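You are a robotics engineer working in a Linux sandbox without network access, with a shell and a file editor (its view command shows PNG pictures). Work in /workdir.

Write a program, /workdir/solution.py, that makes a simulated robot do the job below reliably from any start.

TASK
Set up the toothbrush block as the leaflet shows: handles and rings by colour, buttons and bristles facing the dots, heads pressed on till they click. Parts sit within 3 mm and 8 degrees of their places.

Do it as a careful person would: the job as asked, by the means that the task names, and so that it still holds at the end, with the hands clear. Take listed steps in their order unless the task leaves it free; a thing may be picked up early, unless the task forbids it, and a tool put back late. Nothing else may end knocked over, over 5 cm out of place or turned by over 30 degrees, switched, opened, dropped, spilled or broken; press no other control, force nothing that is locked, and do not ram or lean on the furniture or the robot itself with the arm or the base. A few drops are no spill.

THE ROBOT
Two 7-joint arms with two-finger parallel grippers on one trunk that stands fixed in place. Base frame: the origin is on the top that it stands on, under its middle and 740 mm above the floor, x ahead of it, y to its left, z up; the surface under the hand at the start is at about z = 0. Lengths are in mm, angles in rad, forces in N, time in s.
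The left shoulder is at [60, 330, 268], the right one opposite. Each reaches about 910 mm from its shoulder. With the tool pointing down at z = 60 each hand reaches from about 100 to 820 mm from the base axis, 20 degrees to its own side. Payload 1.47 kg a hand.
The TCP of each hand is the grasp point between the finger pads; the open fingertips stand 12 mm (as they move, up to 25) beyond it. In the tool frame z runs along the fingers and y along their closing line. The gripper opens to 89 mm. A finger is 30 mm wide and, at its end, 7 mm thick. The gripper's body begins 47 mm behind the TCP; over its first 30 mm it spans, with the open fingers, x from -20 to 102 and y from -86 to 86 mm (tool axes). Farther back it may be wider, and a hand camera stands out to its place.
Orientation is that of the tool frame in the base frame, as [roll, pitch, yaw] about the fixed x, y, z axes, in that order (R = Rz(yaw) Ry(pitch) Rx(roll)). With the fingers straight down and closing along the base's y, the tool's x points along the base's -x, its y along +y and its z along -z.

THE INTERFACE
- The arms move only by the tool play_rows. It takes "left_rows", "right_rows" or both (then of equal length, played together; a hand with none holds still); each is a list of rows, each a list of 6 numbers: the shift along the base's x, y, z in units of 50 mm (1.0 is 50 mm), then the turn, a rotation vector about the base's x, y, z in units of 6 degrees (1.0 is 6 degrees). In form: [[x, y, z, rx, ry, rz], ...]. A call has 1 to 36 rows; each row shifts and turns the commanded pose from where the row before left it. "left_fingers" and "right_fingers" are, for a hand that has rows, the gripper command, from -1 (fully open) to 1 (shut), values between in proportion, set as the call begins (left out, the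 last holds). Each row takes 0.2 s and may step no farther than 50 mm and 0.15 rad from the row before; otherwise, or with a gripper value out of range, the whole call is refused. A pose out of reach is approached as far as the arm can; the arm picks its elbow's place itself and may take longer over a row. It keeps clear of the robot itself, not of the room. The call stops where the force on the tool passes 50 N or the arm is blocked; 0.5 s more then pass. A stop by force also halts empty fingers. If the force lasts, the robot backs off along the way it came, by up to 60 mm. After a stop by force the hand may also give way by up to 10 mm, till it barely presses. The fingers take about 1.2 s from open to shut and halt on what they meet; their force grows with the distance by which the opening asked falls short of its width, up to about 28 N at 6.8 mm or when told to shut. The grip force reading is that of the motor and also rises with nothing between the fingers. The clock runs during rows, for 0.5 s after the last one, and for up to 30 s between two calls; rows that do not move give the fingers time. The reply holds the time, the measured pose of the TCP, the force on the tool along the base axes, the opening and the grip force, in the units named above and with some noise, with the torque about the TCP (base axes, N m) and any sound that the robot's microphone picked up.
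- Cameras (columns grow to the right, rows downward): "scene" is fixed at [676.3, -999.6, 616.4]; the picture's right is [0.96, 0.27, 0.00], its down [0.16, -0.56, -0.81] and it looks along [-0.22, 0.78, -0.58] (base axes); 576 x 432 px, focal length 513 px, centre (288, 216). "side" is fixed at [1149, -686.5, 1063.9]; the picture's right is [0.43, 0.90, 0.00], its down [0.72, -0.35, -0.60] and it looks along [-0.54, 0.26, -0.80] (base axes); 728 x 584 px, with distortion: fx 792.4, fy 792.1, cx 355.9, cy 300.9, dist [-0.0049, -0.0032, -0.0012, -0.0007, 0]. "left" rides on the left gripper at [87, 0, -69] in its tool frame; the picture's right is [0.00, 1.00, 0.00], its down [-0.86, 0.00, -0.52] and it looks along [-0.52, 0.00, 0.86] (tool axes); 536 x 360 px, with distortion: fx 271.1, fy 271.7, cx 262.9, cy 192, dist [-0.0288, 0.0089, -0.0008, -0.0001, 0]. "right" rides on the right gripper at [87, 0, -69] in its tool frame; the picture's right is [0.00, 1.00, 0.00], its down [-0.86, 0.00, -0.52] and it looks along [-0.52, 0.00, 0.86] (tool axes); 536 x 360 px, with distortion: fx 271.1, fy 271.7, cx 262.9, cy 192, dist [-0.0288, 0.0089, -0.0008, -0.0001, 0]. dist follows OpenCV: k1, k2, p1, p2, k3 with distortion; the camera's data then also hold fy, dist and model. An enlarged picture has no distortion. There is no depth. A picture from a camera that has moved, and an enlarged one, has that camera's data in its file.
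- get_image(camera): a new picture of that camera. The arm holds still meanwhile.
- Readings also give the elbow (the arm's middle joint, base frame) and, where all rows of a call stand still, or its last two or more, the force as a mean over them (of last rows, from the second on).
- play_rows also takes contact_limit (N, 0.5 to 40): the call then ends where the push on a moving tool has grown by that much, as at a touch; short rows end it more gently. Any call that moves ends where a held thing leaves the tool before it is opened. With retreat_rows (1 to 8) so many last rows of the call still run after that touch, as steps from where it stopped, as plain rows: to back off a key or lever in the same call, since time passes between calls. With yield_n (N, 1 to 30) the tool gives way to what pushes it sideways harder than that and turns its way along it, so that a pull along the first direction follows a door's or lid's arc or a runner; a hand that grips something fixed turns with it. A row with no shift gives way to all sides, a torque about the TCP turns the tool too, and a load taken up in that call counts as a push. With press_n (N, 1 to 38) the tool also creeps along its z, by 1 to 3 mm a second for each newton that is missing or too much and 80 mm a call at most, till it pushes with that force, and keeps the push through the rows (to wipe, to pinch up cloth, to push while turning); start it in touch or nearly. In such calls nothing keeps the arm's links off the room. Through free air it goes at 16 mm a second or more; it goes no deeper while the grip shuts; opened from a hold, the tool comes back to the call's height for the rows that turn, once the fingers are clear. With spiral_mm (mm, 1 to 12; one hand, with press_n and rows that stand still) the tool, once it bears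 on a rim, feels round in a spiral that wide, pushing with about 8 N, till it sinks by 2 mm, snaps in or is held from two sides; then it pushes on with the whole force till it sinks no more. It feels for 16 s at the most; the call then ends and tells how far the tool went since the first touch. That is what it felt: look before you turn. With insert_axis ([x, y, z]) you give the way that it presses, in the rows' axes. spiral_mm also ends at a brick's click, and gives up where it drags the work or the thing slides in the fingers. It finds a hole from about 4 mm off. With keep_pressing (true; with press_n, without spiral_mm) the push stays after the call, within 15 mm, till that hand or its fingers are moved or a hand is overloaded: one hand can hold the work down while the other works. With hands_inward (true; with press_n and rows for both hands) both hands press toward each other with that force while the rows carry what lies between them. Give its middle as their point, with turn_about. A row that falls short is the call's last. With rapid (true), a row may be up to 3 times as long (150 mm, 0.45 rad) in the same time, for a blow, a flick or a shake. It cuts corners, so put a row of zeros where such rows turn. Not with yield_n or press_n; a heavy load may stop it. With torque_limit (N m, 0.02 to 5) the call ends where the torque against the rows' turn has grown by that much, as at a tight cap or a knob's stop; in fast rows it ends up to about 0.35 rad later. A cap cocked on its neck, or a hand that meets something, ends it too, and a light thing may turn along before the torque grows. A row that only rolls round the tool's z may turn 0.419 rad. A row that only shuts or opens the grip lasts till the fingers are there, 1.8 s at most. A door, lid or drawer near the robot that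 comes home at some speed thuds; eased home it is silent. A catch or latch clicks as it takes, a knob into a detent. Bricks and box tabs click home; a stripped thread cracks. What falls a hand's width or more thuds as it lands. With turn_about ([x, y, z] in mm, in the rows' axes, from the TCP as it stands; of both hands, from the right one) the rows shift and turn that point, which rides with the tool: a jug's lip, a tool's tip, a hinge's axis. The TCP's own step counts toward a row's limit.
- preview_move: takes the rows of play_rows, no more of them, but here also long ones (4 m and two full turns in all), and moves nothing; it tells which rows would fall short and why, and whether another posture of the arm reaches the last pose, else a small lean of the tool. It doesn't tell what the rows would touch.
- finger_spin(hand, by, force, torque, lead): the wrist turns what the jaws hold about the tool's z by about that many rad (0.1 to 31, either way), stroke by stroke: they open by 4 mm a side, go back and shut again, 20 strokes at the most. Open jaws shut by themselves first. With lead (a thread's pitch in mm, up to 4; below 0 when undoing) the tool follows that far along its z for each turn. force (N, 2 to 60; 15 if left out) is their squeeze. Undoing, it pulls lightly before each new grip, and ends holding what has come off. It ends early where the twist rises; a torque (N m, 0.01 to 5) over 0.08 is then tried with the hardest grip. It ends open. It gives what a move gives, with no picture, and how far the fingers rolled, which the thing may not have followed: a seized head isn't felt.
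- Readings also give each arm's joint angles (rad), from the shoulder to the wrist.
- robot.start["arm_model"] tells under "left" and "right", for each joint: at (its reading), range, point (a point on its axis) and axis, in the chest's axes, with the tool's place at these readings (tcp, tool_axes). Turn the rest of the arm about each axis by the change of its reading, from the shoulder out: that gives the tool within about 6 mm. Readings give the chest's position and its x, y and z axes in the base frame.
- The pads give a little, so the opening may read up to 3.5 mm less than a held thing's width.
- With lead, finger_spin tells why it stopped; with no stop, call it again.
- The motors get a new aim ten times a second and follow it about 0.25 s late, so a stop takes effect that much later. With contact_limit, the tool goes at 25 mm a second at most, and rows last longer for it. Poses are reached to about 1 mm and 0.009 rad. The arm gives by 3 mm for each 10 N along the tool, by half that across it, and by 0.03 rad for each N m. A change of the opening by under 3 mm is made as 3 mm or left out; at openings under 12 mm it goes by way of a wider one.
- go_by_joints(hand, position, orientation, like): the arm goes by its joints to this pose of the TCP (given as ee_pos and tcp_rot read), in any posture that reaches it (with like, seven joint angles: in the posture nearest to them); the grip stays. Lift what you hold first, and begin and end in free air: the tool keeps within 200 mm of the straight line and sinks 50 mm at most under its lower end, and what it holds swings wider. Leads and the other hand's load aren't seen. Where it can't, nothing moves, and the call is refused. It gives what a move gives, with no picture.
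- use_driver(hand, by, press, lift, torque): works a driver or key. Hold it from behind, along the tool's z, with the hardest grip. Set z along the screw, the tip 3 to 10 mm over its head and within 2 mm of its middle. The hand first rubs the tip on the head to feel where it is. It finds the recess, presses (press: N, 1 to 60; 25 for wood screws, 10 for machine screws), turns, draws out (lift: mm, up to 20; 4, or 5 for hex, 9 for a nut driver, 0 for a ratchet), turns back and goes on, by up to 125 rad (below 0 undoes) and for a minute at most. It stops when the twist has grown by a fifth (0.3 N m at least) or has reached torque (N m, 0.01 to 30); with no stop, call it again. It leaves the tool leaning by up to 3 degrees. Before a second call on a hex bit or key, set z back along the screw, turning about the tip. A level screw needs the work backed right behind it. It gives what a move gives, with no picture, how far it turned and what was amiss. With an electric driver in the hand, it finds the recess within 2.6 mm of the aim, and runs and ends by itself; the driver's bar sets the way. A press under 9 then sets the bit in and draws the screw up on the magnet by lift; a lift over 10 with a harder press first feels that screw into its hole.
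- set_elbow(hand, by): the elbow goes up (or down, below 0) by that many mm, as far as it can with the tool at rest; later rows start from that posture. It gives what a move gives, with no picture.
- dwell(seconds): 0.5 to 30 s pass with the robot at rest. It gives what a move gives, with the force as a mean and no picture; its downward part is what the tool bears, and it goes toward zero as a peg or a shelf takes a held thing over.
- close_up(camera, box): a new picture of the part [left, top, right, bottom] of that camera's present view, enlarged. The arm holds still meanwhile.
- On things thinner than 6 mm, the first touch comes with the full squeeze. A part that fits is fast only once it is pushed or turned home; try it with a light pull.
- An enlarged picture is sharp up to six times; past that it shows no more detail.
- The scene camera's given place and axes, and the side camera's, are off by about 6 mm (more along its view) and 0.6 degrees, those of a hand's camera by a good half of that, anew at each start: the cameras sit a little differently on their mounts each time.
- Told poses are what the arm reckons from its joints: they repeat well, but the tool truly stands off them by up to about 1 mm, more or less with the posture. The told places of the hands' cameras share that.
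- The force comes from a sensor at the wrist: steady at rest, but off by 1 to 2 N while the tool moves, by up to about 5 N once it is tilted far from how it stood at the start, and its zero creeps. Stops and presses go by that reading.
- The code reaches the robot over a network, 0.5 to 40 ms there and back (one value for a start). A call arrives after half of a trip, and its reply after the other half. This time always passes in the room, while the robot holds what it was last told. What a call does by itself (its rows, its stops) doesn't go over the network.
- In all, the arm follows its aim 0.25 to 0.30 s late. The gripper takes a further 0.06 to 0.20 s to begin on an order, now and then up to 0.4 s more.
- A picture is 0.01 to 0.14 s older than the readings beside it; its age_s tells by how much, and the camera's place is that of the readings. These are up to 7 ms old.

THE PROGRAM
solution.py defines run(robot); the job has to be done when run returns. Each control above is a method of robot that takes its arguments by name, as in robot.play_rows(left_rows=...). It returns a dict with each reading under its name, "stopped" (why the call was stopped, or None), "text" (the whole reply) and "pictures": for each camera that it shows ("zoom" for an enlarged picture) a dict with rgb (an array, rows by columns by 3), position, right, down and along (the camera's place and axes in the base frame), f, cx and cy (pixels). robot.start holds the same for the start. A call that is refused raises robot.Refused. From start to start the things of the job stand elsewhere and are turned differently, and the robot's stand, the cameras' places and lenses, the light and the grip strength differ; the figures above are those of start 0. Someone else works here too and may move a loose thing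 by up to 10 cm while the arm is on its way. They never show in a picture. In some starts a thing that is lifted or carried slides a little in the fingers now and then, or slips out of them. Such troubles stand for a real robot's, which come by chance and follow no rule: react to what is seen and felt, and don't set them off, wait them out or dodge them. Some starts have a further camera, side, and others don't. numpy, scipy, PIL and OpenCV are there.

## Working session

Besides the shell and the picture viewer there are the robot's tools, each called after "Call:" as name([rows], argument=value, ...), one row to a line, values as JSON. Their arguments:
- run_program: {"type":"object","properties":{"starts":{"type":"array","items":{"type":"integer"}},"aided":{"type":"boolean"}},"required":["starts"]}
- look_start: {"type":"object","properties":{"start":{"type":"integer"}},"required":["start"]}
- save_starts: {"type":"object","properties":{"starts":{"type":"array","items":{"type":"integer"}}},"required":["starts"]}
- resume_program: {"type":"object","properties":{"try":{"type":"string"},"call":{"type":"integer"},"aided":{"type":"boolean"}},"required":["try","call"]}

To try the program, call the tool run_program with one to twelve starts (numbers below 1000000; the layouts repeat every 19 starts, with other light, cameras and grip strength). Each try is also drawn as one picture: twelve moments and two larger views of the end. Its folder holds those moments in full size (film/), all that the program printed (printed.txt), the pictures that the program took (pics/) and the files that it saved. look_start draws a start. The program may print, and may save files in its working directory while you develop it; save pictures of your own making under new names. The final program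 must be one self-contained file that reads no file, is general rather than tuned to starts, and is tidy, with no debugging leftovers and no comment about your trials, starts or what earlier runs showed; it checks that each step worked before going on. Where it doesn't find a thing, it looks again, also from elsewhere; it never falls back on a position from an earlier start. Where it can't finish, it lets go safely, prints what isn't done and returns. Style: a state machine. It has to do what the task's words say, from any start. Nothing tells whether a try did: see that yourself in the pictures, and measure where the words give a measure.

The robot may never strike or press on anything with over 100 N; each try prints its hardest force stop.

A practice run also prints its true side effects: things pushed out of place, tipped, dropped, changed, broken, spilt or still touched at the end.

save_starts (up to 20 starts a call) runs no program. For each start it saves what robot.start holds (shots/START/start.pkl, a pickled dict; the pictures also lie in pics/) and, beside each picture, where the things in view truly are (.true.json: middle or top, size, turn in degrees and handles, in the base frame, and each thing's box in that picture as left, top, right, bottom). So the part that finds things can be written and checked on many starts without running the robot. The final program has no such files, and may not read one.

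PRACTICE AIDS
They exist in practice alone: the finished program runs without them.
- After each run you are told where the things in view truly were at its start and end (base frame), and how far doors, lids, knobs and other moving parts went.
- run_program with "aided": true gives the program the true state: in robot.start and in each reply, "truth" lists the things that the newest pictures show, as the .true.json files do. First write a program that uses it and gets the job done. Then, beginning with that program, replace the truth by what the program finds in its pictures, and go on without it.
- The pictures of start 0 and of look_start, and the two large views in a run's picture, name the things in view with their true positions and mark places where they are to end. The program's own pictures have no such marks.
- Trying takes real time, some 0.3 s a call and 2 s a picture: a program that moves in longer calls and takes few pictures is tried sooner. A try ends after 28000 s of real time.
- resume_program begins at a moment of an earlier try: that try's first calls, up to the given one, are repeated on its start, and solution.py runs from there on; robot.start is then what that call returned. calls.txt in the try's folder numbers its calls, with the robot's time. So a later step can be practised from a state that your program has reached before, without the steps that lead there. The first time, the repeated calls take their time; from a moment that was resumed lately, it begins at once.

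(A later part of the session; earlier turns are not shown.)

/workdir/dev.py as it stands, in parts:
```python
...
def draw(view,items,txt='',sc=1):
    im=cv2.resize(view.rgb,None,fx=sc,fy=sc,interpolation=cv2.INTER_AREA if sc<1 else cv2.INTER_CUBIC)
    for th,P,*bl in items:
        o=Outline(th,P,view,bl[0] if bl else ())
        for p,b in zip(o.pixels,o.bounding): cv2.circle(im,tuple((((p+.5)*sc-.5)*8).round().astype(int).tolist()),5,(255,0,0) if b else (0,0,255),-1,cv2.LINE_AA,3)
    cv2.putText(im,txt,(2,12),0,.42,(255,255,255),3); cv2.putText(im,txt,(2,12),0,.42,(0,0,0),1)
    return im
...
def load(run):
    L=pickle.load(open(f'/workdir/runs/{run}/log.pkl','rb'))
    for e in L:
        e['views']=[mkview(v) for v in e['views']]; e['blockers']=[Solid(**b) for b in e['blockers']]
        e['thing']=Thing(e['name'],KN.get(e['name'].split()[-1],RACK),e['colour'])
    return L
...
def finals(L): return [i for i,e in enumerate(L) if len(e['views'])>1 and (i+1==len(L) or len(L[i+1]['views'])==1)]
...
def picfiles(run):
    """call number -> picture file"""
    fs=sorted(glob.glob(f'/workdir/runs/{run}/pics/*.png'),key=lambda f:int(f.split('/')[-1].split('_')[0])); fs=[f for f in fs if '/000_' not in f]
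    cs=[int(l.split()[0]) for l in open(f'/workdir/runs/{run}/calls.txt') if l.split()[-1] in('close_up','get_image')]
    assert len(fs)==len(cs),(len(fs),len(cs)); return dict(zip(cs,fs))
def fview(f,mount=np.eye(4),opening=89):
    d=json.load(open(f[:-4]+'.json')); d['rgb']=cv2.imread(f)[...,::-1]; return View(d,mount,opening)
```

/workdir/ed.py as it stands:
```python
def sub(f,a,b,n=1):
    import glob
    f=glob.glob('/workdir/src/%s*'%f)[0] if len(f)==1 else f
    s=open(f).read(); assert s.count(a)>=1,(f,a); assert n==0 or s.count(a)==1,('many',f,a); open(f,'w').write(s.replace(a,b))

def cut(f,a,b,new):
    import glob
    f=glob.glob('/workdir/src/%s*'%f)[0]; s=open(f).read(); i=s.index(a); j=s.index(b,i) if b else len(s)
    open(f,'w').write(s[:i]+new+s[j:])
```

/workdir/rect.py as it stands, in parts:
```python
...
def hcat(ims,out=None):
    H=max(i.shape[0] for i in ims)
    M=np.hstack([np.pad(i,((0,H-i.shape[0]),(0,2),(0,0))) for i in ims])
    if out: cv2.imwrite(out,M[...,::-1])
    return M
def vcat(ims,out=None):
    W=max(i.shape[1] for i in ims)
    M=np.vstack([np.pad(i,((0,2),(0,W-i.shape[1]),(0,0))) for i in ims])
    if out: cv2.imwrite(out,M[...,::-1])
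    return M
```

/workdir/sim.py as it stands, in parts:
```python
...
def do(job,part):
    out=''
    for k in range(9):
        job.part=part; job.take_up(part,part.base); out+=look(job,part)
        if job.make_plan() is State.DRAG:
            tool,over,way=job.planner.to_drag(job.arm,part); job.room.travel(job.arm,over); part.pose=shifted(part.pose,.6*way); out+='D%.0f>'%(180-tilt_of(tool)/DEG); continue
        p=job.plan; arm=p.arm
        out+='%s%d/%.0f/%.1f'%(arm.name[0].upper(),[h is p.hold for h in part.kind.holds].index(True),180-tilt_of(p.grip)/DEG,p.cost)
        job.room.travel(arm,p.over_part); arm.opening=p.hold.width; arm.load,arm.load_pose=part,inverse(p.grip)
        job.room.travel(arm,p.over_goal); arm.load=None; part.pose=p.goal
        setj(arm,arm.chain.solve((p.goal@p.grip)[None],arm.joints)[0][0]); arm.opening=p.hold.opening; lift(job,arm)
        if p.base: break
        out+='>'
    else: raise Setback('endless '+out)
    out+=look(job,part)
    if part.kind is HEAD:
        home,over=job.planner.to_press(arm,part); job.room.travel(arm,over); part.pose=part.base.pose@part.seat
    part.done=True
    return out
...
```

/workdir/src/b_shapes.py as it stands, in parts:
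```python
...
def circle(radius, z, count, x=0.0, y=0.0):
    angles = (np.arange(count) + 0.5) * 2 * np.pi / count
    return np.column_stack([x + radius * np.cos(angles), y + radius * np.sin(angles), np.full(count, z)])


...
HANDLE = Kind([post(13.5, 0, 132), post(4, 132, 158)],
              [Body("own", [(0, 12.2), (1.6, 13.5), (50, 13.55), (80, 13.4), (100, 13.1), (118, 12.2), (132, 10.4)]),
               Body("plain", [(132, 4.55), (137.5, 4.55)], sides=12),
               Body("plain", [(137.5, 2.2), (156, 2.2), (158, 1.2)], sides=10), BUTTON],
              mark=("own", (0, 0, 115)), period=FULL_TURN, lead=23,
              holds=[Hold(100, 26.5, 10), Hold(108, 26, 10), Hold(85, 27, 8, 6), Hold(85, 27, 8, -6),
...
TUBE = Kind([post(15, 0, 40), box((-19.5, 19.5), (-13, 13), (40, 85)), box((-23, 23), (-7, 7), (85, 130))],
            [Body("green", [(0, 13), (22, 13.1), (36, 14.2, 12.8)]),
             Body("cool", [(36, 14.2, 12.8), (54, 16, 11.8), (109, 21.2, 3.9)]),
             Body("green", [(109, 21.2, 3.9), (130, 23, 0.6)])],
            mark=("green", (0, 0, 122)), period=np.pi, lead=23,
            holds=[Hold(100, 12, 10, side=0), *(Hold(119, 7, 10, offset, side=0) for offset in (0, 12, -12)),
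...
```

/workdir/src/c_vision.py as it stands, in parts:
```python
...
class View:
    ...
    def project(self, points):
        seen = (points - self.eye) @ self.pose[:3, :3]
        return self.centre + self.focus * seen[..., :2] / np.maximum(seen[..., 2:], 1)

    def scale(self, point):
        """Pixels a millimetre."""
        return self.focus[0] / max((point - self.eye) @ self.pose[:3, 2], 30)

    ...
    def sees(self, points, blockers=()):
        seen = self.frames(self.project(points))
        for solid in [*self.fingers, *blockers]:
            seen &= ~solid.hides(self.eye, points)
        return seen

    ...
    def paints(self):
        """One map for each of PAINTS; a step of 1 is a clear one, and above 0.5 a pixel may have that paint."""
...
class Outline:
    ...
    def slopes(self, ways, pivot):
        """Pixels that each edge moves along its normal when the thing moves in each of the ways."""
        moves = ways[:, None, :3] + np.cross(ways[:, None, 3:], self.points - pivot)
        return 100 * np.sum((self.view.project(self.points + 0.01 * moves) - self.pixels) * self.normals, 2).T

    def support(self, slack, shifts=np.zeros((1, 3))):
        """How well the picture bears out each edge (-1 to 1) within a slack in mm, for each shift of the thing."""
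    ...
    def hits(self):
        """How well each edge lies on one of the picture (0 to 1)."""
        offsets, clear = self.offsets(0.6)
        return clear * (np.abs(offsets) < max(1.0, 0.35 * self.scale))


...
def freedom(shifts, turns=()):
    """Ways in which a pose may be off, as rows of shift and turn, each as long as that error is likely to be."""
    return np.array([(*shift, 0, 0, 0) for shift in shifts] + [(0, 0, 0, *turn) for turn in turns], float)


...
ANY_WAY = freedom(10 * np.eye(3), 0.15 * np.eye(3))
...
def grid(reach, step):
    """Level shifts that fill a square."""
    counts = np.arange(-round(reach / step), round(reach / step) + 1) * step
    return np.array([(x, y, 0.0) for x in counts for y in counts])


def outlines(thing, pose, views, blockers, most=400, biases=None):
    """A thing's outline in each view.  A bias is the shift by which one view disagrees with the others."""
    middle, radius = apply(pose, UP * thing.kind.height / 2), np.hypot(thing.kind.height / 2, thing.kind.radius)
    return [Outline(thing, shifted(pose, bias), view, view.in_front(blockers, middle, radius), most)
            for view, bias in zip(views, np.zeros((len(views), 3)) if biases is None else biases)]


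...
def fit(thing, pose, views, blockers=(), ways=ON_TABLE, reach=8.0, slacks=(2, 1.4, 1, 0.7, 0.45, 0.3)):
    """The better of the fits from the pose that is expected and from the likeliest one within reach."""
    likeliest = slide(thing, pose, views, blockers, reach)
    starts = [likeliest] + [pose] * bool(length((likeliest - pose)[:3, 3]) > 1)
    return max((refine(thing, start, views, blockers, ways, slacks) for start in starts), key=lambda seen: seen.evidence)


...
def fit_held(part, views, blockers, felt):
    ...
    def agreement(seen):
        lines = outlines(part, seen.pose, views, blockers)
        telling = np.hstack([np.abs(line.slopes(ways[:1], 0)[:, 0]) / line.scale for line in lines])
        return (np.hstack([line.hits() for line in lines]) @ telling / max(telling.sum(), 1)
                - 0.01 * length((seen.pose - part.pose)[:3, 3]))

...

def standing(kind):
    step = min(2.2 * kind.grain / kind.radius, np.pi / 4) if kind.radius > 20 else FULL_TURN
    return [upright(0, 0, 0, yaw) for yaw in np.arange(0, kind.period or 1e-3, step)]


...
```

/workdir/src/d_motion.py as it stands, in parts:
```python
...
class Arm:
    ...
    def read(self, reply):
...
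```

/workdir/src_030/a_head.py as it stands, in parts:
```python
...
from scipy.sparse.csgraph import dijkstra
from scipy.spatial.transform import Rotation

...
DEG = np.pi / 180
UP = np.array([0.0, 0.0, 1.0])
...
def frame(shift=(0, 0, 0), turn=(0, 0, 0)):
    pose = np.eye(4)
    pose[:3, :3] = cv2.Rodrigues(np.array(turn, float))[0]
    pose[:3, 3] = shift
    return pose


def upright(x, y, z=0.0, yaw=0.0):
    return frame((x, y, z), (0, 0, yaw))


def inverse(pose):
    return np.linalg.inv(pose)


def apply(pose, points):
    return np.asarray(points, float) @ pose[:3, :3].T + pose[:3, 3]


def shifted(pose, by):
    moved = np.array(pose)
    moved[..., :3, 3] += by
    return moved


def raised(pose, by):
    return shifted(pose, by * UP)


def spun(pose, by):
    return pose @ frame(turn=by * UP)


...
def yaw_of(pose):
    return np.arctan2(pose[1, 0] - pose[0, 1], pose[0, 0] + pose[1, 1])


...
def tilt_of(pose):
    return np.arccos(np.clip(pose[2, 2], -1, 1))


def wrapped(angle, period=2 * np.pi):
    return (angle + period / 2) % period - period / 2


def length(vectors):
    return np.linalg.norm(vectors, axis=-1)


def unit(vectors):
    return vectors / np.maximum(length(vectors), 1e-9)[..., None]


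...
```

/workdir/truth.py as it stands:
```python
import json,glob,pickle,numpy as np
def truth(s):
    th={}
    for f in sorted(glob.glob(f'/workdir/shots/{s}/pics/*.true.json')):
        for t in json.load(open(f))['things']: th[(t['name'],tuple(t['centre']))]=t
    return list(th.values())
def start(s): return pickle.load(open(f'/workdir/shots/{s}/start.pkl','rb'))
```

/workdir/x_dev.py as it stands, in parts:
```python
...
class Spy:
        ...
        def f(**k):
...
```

View /workdir/pics/m.png

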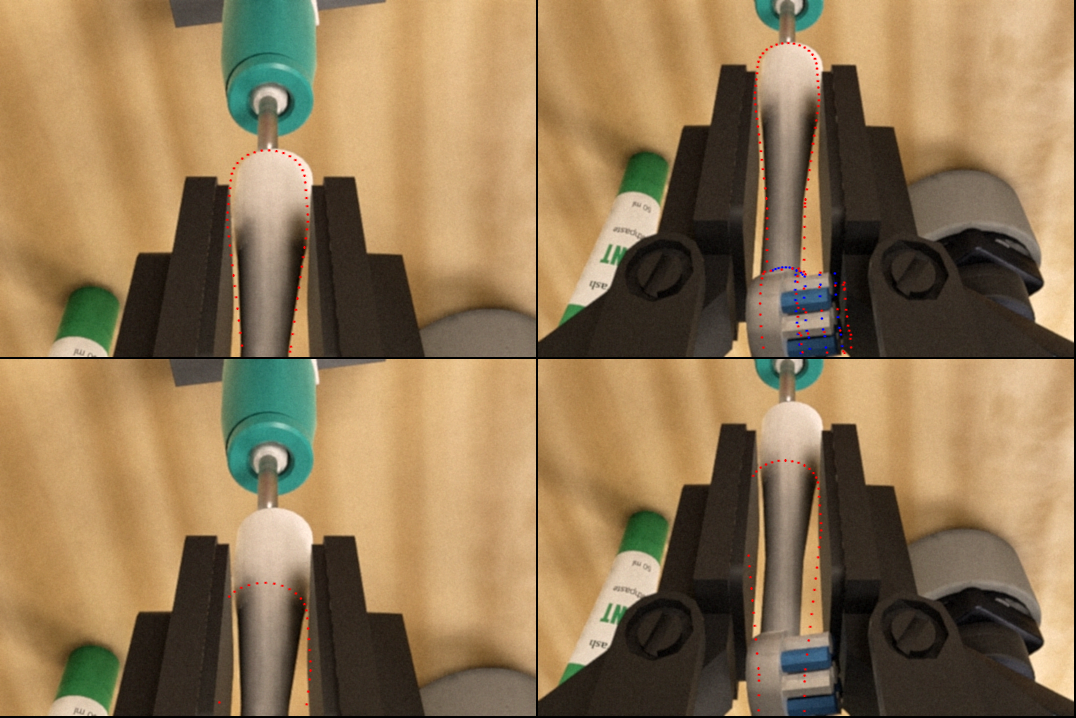

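```bash
cd /workdir && cat > t34.py <<'EOF'
from dev import *
import multiprocessing as mp
def one(run):
    out=[]
    try: L=load(run)
    except Exception: return out
    for i,e in enumerate(L):
        if e['by']!='see_held' or e['reach']!=9 or not e['truth'] or L[i-1]['by']!='touch_up' or e['truth']['tilt']>10: continue
        th,vs,bl=e['thing'],e['views'],e['blockers']; T=vs[0].tool
        true=raised(e['pose'],e['truth']['centre'][2]-apply(e['pose'],UP*th.kind.height/2)[2])
        (ahead,across,_),axis=T[:3,:3].T,true[:3,2]
        ways=freedom([3*axis,across],[0.01*across,0.003*ahead,0.004*axis]); rows=[]
        for slip in range(-17,23,3):
            if abs(slip)>th.kind.height/2.9: continue
            seen=fit(th,shifted(true,slip*axis),vs,bl,ways,0); lines=outlines(th,seen.pose,vs,bl)
            telling=np.hstack([np.abs(l.slopes(ways[:1],0)[:,0])/l.scale for l in lines])
            rows.append(((seen.pose-true)[2,3],np.hstack([l.hits() for l in lines])@telling/max(telling.sum(),1),seen.painted,seen.sharp))
        out.append((run,i,e['name'].split()[-1],(e['pose']-true)[2,3],np.array(rows)))
    return out
if __name__=='__main__':
    runs=[r.split('/')[-1] for r in sorted(glob.glob('runs/030_*')+glob.glob('runs/029_*')+glob.glob('runs/033_start52'))]
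    with mp.Pool(2) as p: R=sum(p.map(one,runs,1),[])
    pickle.dump(R,open('o34.pkl','wb'))
    print('real slides',[(r[2],round(r[3],1)) for r in R if abs(r[3])>2.5])
    for k in('handle','head','cover','tube','beaker'):
        for wp,ws in((0,0),(.5,0),(1,0),(.5,.5)):
            m=[]
            for r in R:
                if r[2]!=k: continue
                a=r[4]; s=a[:,1]+wp*a[:,2]+ws*a[:,3]; ok=np.abs(a[:,0])<2.2; far=np.abs(a[:,0])>4
                m.append(s[ok].max(initial=-1)-s[far].max(initial=0))
            print(k,len(m),wp,ws,np.sort(m)[:5].round(2),np.median(m).round(2))
EOF
timeout 570 python3 t34.py
```

```text
real slides [('head', np.float64(-2.6))]
handle 14 0 0 [-0.03  0.04  0.06  0.15  0.16] 0.2
handle 14 0.5 0 [-0.04  0.07  0.1   0.18  0.2 ] 0.25
handle 14 1 0 [-0.06  0.1   0.11  0.19  0.21] 0.26
handle 14 0.5 0.5 [-0.03  0.11  0.17  0.21  0.26] 0.29
head 14 0 0 [-0.06 -0.05  0.07  0.17  0.18] 0.24
head 14 0.5 0 [-0.16 -0.04  0.08  0.18  0.22] 0.28
head 14 1 0 [-0.27 -0.02  0.07  0.07  0.13] 0.3
head 14 0.5 0.5 [-0.07  0.02  0.21  0.28  0.31] 0.41
cover 14 0 0 [0.31 0.39 0.43 0.44 0.45] 0.46
cover 14 0.5 0 [0.41 0.43 0.46 0.5  0.5 ] 0.55
cover 14 1 0 [0.43 0.5  0.51 0.55 0.57] 0.61
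cover 14 0.5 0.5 [0.56 0.65 0.68 0.71 0.73] 0.76
tube 6 0 0 [0.17 0.25 0.26 0.34 0.35] 0.3
tube 6 0.5 0 [0.2  0.21 0.23 0.29 0.3 ] 0.26
tube 6 1 0 [0.17 0.2  0.22 0.24 0.24] 0.23
tube 6 0.5 0.5 [0.25 0.34 0.35 0.4  0.43] 0.38
beaker 6 0 0 [0.25 0.41 0.5  0.55 0.58] 0.53
beaker 6 0.5 0 [0.32 0.51 0.59 0.67 0.68] 0.63
beaker 6 1 0 [0.36 0.56 0.68 0.75 0.79] 0.72
beaker 6 0.5 0.5 [0.49 0.65 0.73 0.81 0.82] 0.77
```

```bash
cd /workdir && python3 - <<'EOF'
from ed import *
sub('c','''                - 0.01 * length((seen.pose - part.pose)[:3, 3]))''','''                + 0.5 * seen.worth - 0.015 * length((seen.pose - part.pose)[:3, 3]))''')
sub('c','''def standing(kind):''','''def triangulate(part, near, views, blockers):
    """Fits a long part with the same paint at both ends, however it leans, near a place on the table; or gives None."""
    kind, paint = part.kind, part.paint(part.kind.mark[0])

    def painted(points):
        return np.array([view.paints[(*view.spots(view.project(points)), paint)] > 0.5 for view in views])

    spots = (near + grid(220, 4) + np.arange(2, 200, 4)[:, None, None] * UP).reshape(-1, 3)
    spots = spots[painted(spots).sum(0) > 1]
    votes = np.where(painted(spots), 1, -9) * [view.sees(spots, blockers) for view in views]
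    spots = spots[votes.sum(0) > 1]
    tree, found = KDTree(spots), []
    for tilt in np.arange(0, 180, 5) * DEG:
        for tip in circle(tilt, 0, 1 + int(72 * np.sin(tilt))):
            stance = frame(turn=tip) @ frame(np.negative(kind.mark[1]))
            marks = spots[tree.query(spots + apply(stance, 26 * UP), distance_upper_bound=5)[0] < 5]
            for spin in np.arange(0, np.pi, np.pi / (4 if kind is TUBE else 1)) if len(marks) else ():
                pose, shifts = shifted(spun(stance, spin), marks.mean(0)), marks - marks.mean(0)
                counts = sum((line.support(3.5, shifts) - 0.3) @ line.bounding * line.share
                             for line in outlines(part, pose, views, blockers, 80))
                found.append((counts.max(), shifted(pose, shifts[counts.argmax()])))
    fits = [fit(part, pose, views, blockers, ANY_WAY, 0, (4, 3, 2, 1.4))
            for _, pose in sorted(found, key=lambda entry: -entry[0])[:6]]
    return max(fits, key=lambda seen: seen.evidence, default=None)


def standing(kind):''')
sub('a','from scipy.spatial.transform import Rotation','from scipy.spatial import KDTree\nfrom scipy.spatial.transform import Rotation')
EOF
cat > t35.py <<'EOF'
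from dev import *
for run,name,c0,c1,near in(('033_start51','teal handle',140,380,(231,-172,0)),('033_start52','tube',925,1200,(301,-162,0))):
    L=load(run); es=[e for e in L if e['name']==name and e['by']=='measure' and e['truth']['tilt'] in range(10,80)]; e=es[0]
    v=e['views'][0]; mount=inverse(v.told)@v.pose; c=np.array(e['truth']['centre']); th=e['thing']
    P=picfiles(run); W=[fview(f,mount) for k,f in P.items() if c0<k<c1 and f.endswith('right.png')]
    W=[w for w in W if w.sees(c+np.array([[0,0,40],[0,0,-30]]),e['blockers']).all()]
    vs=[]
    for w in sorted(W,key=lambda w:length(w.eye-c)):
        if all(unit(w.eye-c)@unit(u.eye-c)<.9 for u in vs): vs.append(w)
    Z=[x['views'] for x in es if len(x['views'])==3]
    for vs in [vs[:3]]+Z[:3]:
        t=time.time(); f=triangulate(th,np.array(near,float),vs,e['blockers'])
        print(run,len(vs),[int(length(w.eye-c)) for w in vs],f and ((apply(f.pose,UP*th.kind.height/2)-c).round(1),'t%.0f/%s'%(tilt_of(f.pose)/DEG,e['truth']['tilt']),'p%.2f s%.2f'%(f.painted,f.sharp)),'%.1fs'%(time.time()-t))
EOF
python3 t35.py
```

```text
Traceback (most recent call last):
  File "/workdir/t35.py", line 12, in <module>
    t=time.time(); f=triangulate(th,np.array(near,float),vs,e['blockers'])
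                     ~~~~~~~~~~~^^^^^^^^^^^^^^^^^^^^^^^^^^^^^^^^^^^^^^^^^^
  File "/workdir/src/c_vision.py", line 367, in triangulate
    tree, found = KDTree(spots), []
                  ~~~~~~^^^^^^^
  File "scipy/spatial/_ckdtree.pyx", line 556, in scipy.spatial._ckdtree.cKDTree.__init__
ValueError: data must be of shape (n, m), where there are n points of dimension m
```

```bash
cd /workdir && sed -i "s/c+np.array(\[\[0,0,40\],\[0,0,-30\]\])/c+np.array([[0,0,20],[0,0,5]])/; s/    for vs in \[vs\[:3\]\]+Z\[:3\]:/    print(len(W),len(vs))\n    for vs in [vs[:3]]*(len(vs)>1)+Z[:3]:/" t35.py && python3 t35.py
```

```text
0 0
033_start51 3 [494, 281, 296] (array([0.1, 0.3, 0.7]), 't71/71', 'p0.79 s0.70') 2.4s
033_start51 3 [493, 280, 297] (array([ 0.2,  0.1, -0.2]), 't72/71', 'p0.81 s0.69') 3.0s
033_start51 3 [493, 282, 296] (array([-0.1, -0.1, -0.4]), 't72/71', 'p0.80 s0.68') 2.7s
8 4
033_start52 3 [368, 436, 587] (array([ -1.6, -22.9,  12.9]), 't40/13', 'p0.52 s0.56') 7.8s
033_start52 3 [249, 208, 244] (array([ -1.7,  -5.5, -11.5]), 't13/13', 'p0.42 s0.38') 3.1s
033_start52 3 [249, 208, 245] (array([-7. , -0.9, -1. ]), 't10/13', 'p0.43 s0.38') 3.0s
```

```bash
cd /workdir && cat >> t35.py <<'EOF'
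print(e['truth'])
ims=[draw(v,[(th,f.pose,e['blockers'])],sc=.75) for v in vs]; g=[cv2.resize((np.dstack([v.paints[...,2]]*3)*255).astype(np.uint8),None,fx=.75,fy=.75) for v in vs]
vcat([hcat(ims),hcat(g)],'pics/m.png')
EOF
python3 t35.py | tail -1
```

```text
{'name': 'mint toothpaste tube', 'centre': [296.0, -151.0, 85.0], 'size': [46.0, 30.0, 130.0], 'yaw': 15.0, 'tilt': 13, 'foot_top_z': [17.0, 152.0]}
```

View /workdir/pics/m.png

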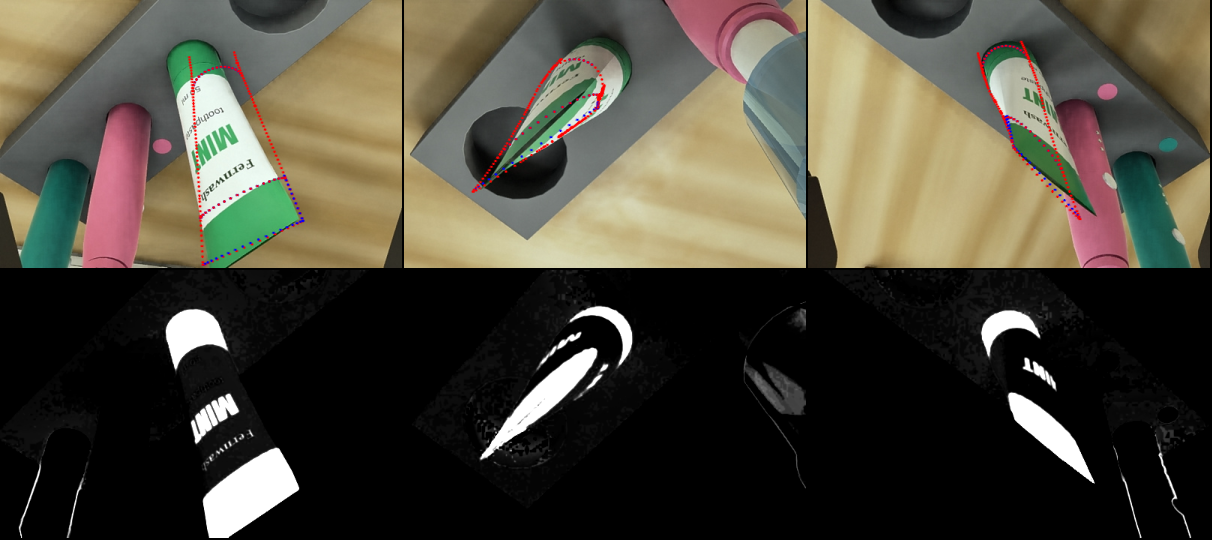

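```bash
cd /workdir && python3 - <<'EOF'
from ed import *
cut('c','''    kind, paint = part.kind, part.paint(part.kind.mark[0])''','''                pose, shifts = shifted(spun(stance''','''    kind, found = part.kind, []
    bare = [(view.paints[..., part.paint(kind.mark[0])] < 0.5).astype(np.uint8) for view in views]
    maps = [cv2.distanceTransform(mask, cv2.DIST_L2, 3) / view.scale(near) for view, mask in zip(views, bare)]

    def painted(points, within):
        return np.array([off[view.spots(view.project(points))] <= within for view, off in zip(views, maps)])

    spots = (near + grid(220, 4) + np.arange(2, 200, 4)[:, None, None] * UP).reshape(-1, 3)
    spots = spots[painted(spots, 0).sum(0) > 1]
    spots = spots[np.sum(np.where(painted(spots, 0), 1, -9) * [view.sees(spots, blockers) for view in views], 0) > 1]
    for tilt in np.arange(0, 180, 5) * DEG:
        for tip in circle(tilt, 0, 1 + int(72 * np.sin(tilt))):
            stance = frame(turn=tip) @ frame(np.negative(kind.mark[1]))
            feet = spots + apply(stance, 15 * UP)
            marks = spots[(painted(feet, 10).sum(0) > 1) & (feet[:, 2] > 5)]
            for spin in np.arange(0, np.pi, np.pi / (4 if kind is TUBE else 1)) if len(marks) else ():
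''')
sub('a','from scipy.spatial import KDTree\n','')
EOF
python3 t35.py
```

```text
0 0
033_start51 3 [494, 281, 296] (array([-0.4,  0.1, -0.2]), 't71/71', 'p0.79 s0.69') 4.8s
033_start51 3 [493, 280, 297] (array([ 0.2,  0.1, -0.2]), 't72/71', 'p0.81 s0.69') 5.3s
033_start51 3 [493, 282, 296] (array([-0.1,  0.1, -0.9]), 't71/71', 'p0.80 s0.73') 4.8s
8 4
033_start52 3 [368, 436, 587] (array([ -1.6, -22.9,  12.9]), 't40/13', 'p0.52 s0.56') 21.2s
033_start52 3 [249, 208, 244] (array([-7. , -0.7, -1.1]), 't10/13', 'p0.44 s0.36') 15.6s
033_start52 3 [249, 208, 245] (array([-7. , -0.9, -1. ]), 't10/13', 'p0.43 s0.38') 14.2s
{'name': 'mint toothpaste tube', 'centre': [296.0, -151.0, 85.0], 'size': [46.0, 30.0, 130.0], 'yaw': 15.0, 'tilt': 13, 'foot_top_z': [17.0, 152.0]}
```

```bash
cd /workdir && cat > t36.py <<'EOF'
from dev import *
L=load('033_start52'); es=[e for e in L if e['name']=='tube' and e['by']=='measure' and e['truth']['tilt']==13 and len(e['views'])==3]; e=es[0]; th=e['thing']; vs=e['views']; c=np.array(e['truth']['centre'])
fs=[fit(th,frame(c,tip)@upright(0,0,-65,15*DEG),vs,e['blockers'],ANY_WAY,0,(4,3,2,1.4,1,.7)) for tip in circle(13*DEG,0,12)]
f=max(fs,key=lambda f:f.evidence); print(f.evidence,f.painted,f.sharp,apply(f.pose,UP*65)-c,tilt_of(f.pose)/DEG,yaw_of(f.pose)/DEG)
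for sp in(0,10,22):
  print([round(float((l.support(3.5)[0]-.3)@l.bounding*l.share),1) for l in outlines(th,spun(f.pose,sp*DEG),vs,e['blockers'],80)])
m=apply(f.pose,[(0,0,122),(0,0,15)]); print([(v.paints[...,2][v.spots(v.project(m))],v.sees(m,e['blockers'])) for v in vs])
vcat([hcat([draw(v,[(th,f.pose,e['blockers'])],sc=.75) for v in vs])],'pics/m.png')
EOF
python3 t36.py
```

```text
187.51513671875 0.5578630555350825 0.6564887856537441 [-0.5896219  -0.87059802  0.88618718] 13.690441828496215 14.282071745925226
[18.4, 0.8, 7.4]
[19.2, -5.1, 2.2]
[4.0, -9.4, -6.3]
[(array([1., 1.], dtype=float32), array([ True,  True])), (array([0.61793447, 0.        ], dtype=float32), array([ True,  True])), (array([1., 0.], dtype=float32), array([ True,  True]))]
```

```bash
cd /workdir && python3 - <<'EOF'
from ed import *
sub('c','painted(spots, 0)','painted(spots, 2 * (kind is TUBE))',0)
sub('c','np.pi / (4 if kind is TUBE else 1)','np.pi / (8 if kind is TUBE else 1)')
sub('c','(line.support(3.5, shifts) - 0.3)','(line.support(4, shifts) - 0.1)')
EOF
python3 t35.py
```

```text
0 0
033_start51 3 [494, 281, 296] (array([-0.4,  0.1, -0.2]), 't71/71', 'p0.79 s0.69') 4.7s
033_start51 3 [493, 280, 297] (array([ 0.1,  0.2, -0.4]), 't72/71', 'p0.81 s0.68') 4.5s
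033_start51 3 [493, 282, 296] (array([-0.1,  0.1, -0.9]), 't71/71', 'p0.80 s0.73') 4.2s
8 4
033_start52 3 [368, 436, 587] (array([ -1.6, -22.9,  12.9]), 't40/13', 'p0.52 s0.56') 39.8s
033_start52 3 [249, 208, 244] (array([-2.7, -6.2,  2.4]), 't20/13', 'p0.59 s0.34') 33.0s
033_start52 3 [249, 208, 245] (array([-2.7, -6.5,  2.3]), 't20/13', 'p0.61 s0.33') 30.3s
{'name': 'mint toothpaste tube', 'centre': [296.0, -151.0, 85.0], 'size': [46.0, 30.0, 130.0], 'yaw': 15.0, 'tilt': 13, 'foot_top_z': [17.0, 152.0]}
```

```bash
cd /workdir && cat >> t36.py <<'EOF'
import inspect
src=open('src/c_vision.py').read(); src=src[src.index('def triangulate'):src.index('def standing')]; src=src[:src.index('    fits = [')]+'    return found\n'; exec(src)
F=sorted(triangulate(th,np.array([301.,-162,0]),vs,e['blockers']),key=lambda x:-x[0]); print(len(F))
for s,P in F[:14]:
    o=[]
    for sl in((4,3,2,1.4),(7,5,4,3,2,1.4)):
        g=fit(th,P,vs,e['blockers'],ANY_WAY,0,sl); o.append('%.0f/%.1f'%(g.evidence,length(apply(g.pose,UP*65)-c)))
    print('%.1f'%s,(apply(P,UP*122)-apply(f.pose,UP*122)).round(),(apply(P,UP*15)-apply(f.pose,UP*15)).round(),'%.0f'%(wrapped(yaw_of(P)-yaw_of(f.pose),np.pi)/DEG),o)
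EOF
python3 t36.py | tail -15
```

```text
3288
74.7 [ 3.  2. -3.] [ -7. -12.   0.] 8 ['-38/7.2', '193/1.6']
71.9 [-1.  2. -3.] [ -2. -20.   4.] 8 ['-145/11.2', '-176/14.2']
69.5 [ 3.  2. -3.] [ -7. -12.   0.] -14 ['-121/6.9', '-52/7.5']
68.2 [ 3.  2. -3.] [ -7. -21.   4.] 8 ['-182/10.9', '-196/13.2']
68.1 [-1.  2.  1.] [ -2. -11.   4.] 8 ['-44/8.2', '182/1.4']
67.7 [   7.  -38. -111.] [-17.   9.  96.] -82 ['-153/17.2', '-135/16.1']
67.4 [-1.  2.  1.] [ 14. -13.   8.] 8 ['-180/10.2', '-168/10.2']
66.3 [3. 6. 1.] [ -7. -17.   8.] -14 ['-193/9.5', '-154/15.2']
66.2 [7. 2. 1.] [-20.   3.   1.] -14 ['-127/8.2', '-41/7.3']
65.6 [-1. -2.  1.] [ -2. -15.   4.] -14 ['-173/9.3', '-138/7.2']
63.0 [  11.  -38. -111.] [-13.   9.  96.] 76 ['-149/17.6', '-146/18.8']
62.8 [-1.  2. -3.] [  6. -17.   4.] 8 ['-166/7.0', '-21/6.1']
62.6 [ 3.  2. -3.] [-16.  -2.  -3.] 8 ['-32/7.3', '11/3.0']
62.4 [   7.  -38. -111.] [-8. 12. 96.] 53 ['-105/13.6', '-127/14.1']
```

```bash
cd /workdir && python3 - <<'EOF'
from ed import *
sub('c','np.pi / (8 if kind is TUBE else 1)','np.pi / (6 if kind is TUBE else 1)')
sub('c','(line.support(4, shifts) - 0.1)','(line.support(4, shifts) - 0.22)')
sub('c','ANY_WAY, 0, (4, 3, 2, 1.4))','ANY_WAY, 0, (9, 7, 5, 4, 3, 2, 1.4, 1))')
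sub('c','key=lambda entry: -entry[0])[:6]]','key=lambda entry: -entry[0])[:24]]')
sub('c','np.arange(0, 180, 5) * DEG','np.arange(0, 180, 6) * DEG'); sub('c','int(72 * np.sin(tilt))','int(60 * np.sin(tilt))')
EOF
cat > t37.py <<'EOF'
from dev import *
import multiprocessing as mp
def one(run):
    L=load(run); o=[]; seen=set()
    for i in finals(L):
        e=L[i]
        if e['by']!='measure' or e['thing'].kind not in(TUBE,HANDLE) or not e['truth']: continue
        c=np.array(e['truth']['centre']); key=(e['name'][-4:],c[2]//5)
        if key in seen or (e['thing'].kind is HANDLE and c[2]>70): continue
        seen.add(key); t=time.time(); f=triangulate(e['thing'],c*(1,1,0)+(31,-22,0),e['views'],e['blockers'])
        o.append('%s %s z%d n%d '%(run,key[0],c[2],len(e['views']))+('%.1f t%.0f/%s p%.2f s%.2f'%(length(apply(f.pose,UP*e['thing'].kind.height/2)-c),tilt_of(f.pose)/DEG,e['truth']['tilt'],f.painted,f.sharp) if f else 'None')+' %ds'%(time.time()-t))
    return '\n'.join(o)
if __name__=='__main__':
    with mp.Pool(2) as p:
        for o in p.imap(one,sys.argv[1:]): print(o)
EOF
python3 t35.py | tail -4|head -3; timeout 450 python3 t37.py 030_start46 030_start47 030_start41 030_start43 030_start44 030_start49 033_start52
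```

```text
033_start52 3 [368, 436, 587] (array([-0.5, -3.2,  1.8]), 't17/13', 'p0.55 s0.75') 23.7s
033_start52 3 [249, 208, 244] (array([-0.5, -1. ,  0.9]), 't14/13', 'p0.57 s0.67') 20.8s
033_start52 3 [249, 208, 245] (array([-0.5, -0.9,  0.8]), 't14/13', 'p0.56 s0.66') 20.1s
030_start46 ndle z14 n2 0.2 t90/90 p0.81 s0.62 7s
030_start47 tube z65 n2 1.3 t0/0 p0.79 s0.53 9s
030_start47 tube z72 n2 1.3 t1/0 p0.50 s0.72 15s
030_start41 tube z65 n2 0.6 t0/0 p0.84 s0.58 9s
030_start41 tube z72 n2 1.2 t1/0 p0.43 s0.71 16s
030_start43 tube z65 n3 0.3 t0/0 p0.82 s0.48 17s
030_start43 tube z72 n2 1.5 t1/0 p0.47 s0.70 23s
030_start44 tube z65 n3 0.6 t0/0 p0.85 s0.53 28s
030_start44 tube z72 n2 1.3 t1/0 p0.55 s0.66 19s
030_start49 tube z65 n2 2.4 t0/0 p0.87 s0.60 6s
030_start49 tube z72 n2 1.3 t1/0 p0.52 s0.70 23s
033_start52 tube z65 n2 2.2 t1/0 p0.81 s0.68 8s
033_start52 tube z85 n5 1.2 t14/13 p0.57 s0.66 81s
```

```bash
cd /workdir && cat > t38.py <<'EOF'
from dev import *
E=[]
for r in sorted(glob.glob('runs/030_*')+glob.glob('runs/029_*')+glob.glob('runs/033_start52')):
    try: L=load(r[5:])
    except Exception: continue
    E+=[L[i] for i in finals(L) if L[i]['name']=='tube' and L[i]['by']=='measure' and L[i]['truth']['centre'][2]<70]
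pickle.dump([(e['out'],[v.__dict__|{'fingers':[f.__dict__ for f in v.fingers]} for v in e['views']],[b.__dict__ for b in e['blockers']],e['truth']) for e in E],open('o38.pkl','wb'))
ims=[]
for e in E[:3]:
    for v in e['views'][:2]:
        f=fit(e['thing'],e['out'],[v],e['blockers'],ANY_WAY,0); l,=outlines(e['thing'],f.pose,[v],e['blockers']); h=l.hits()
        p=l.pixels.mean(0); sc=400/(np.ptp(l.pixels,axis=0).max()+30)
        im=cv2.warpAffine(v.rgb,np.array([[sc,0,200-p[0]*sc],[0,sc,200-p[1]*sc]]),(400,400),flags=cv2.INTER_CUBIC)
        for q,b,k in zip(l.pixels,l.bounding,h):
            if b: cv2.circle(im,tuple((((q-p)*sc+200)*8).round().astype(int).tolist()),8,(0,0,255) if k>.5 else (255,0,0),-1,cv2.LINE_AA,3)
        cv2.putText(im,'%.2f'%f.sharp,(2,12),0,.5,(0,0,0),1); ims.append(im)
print(len(E)); vcat([hcat(ims[:3]),hcat(ims[3:])],'pics/m.png')
EOF
python3 t38.py
```

```text
7
```

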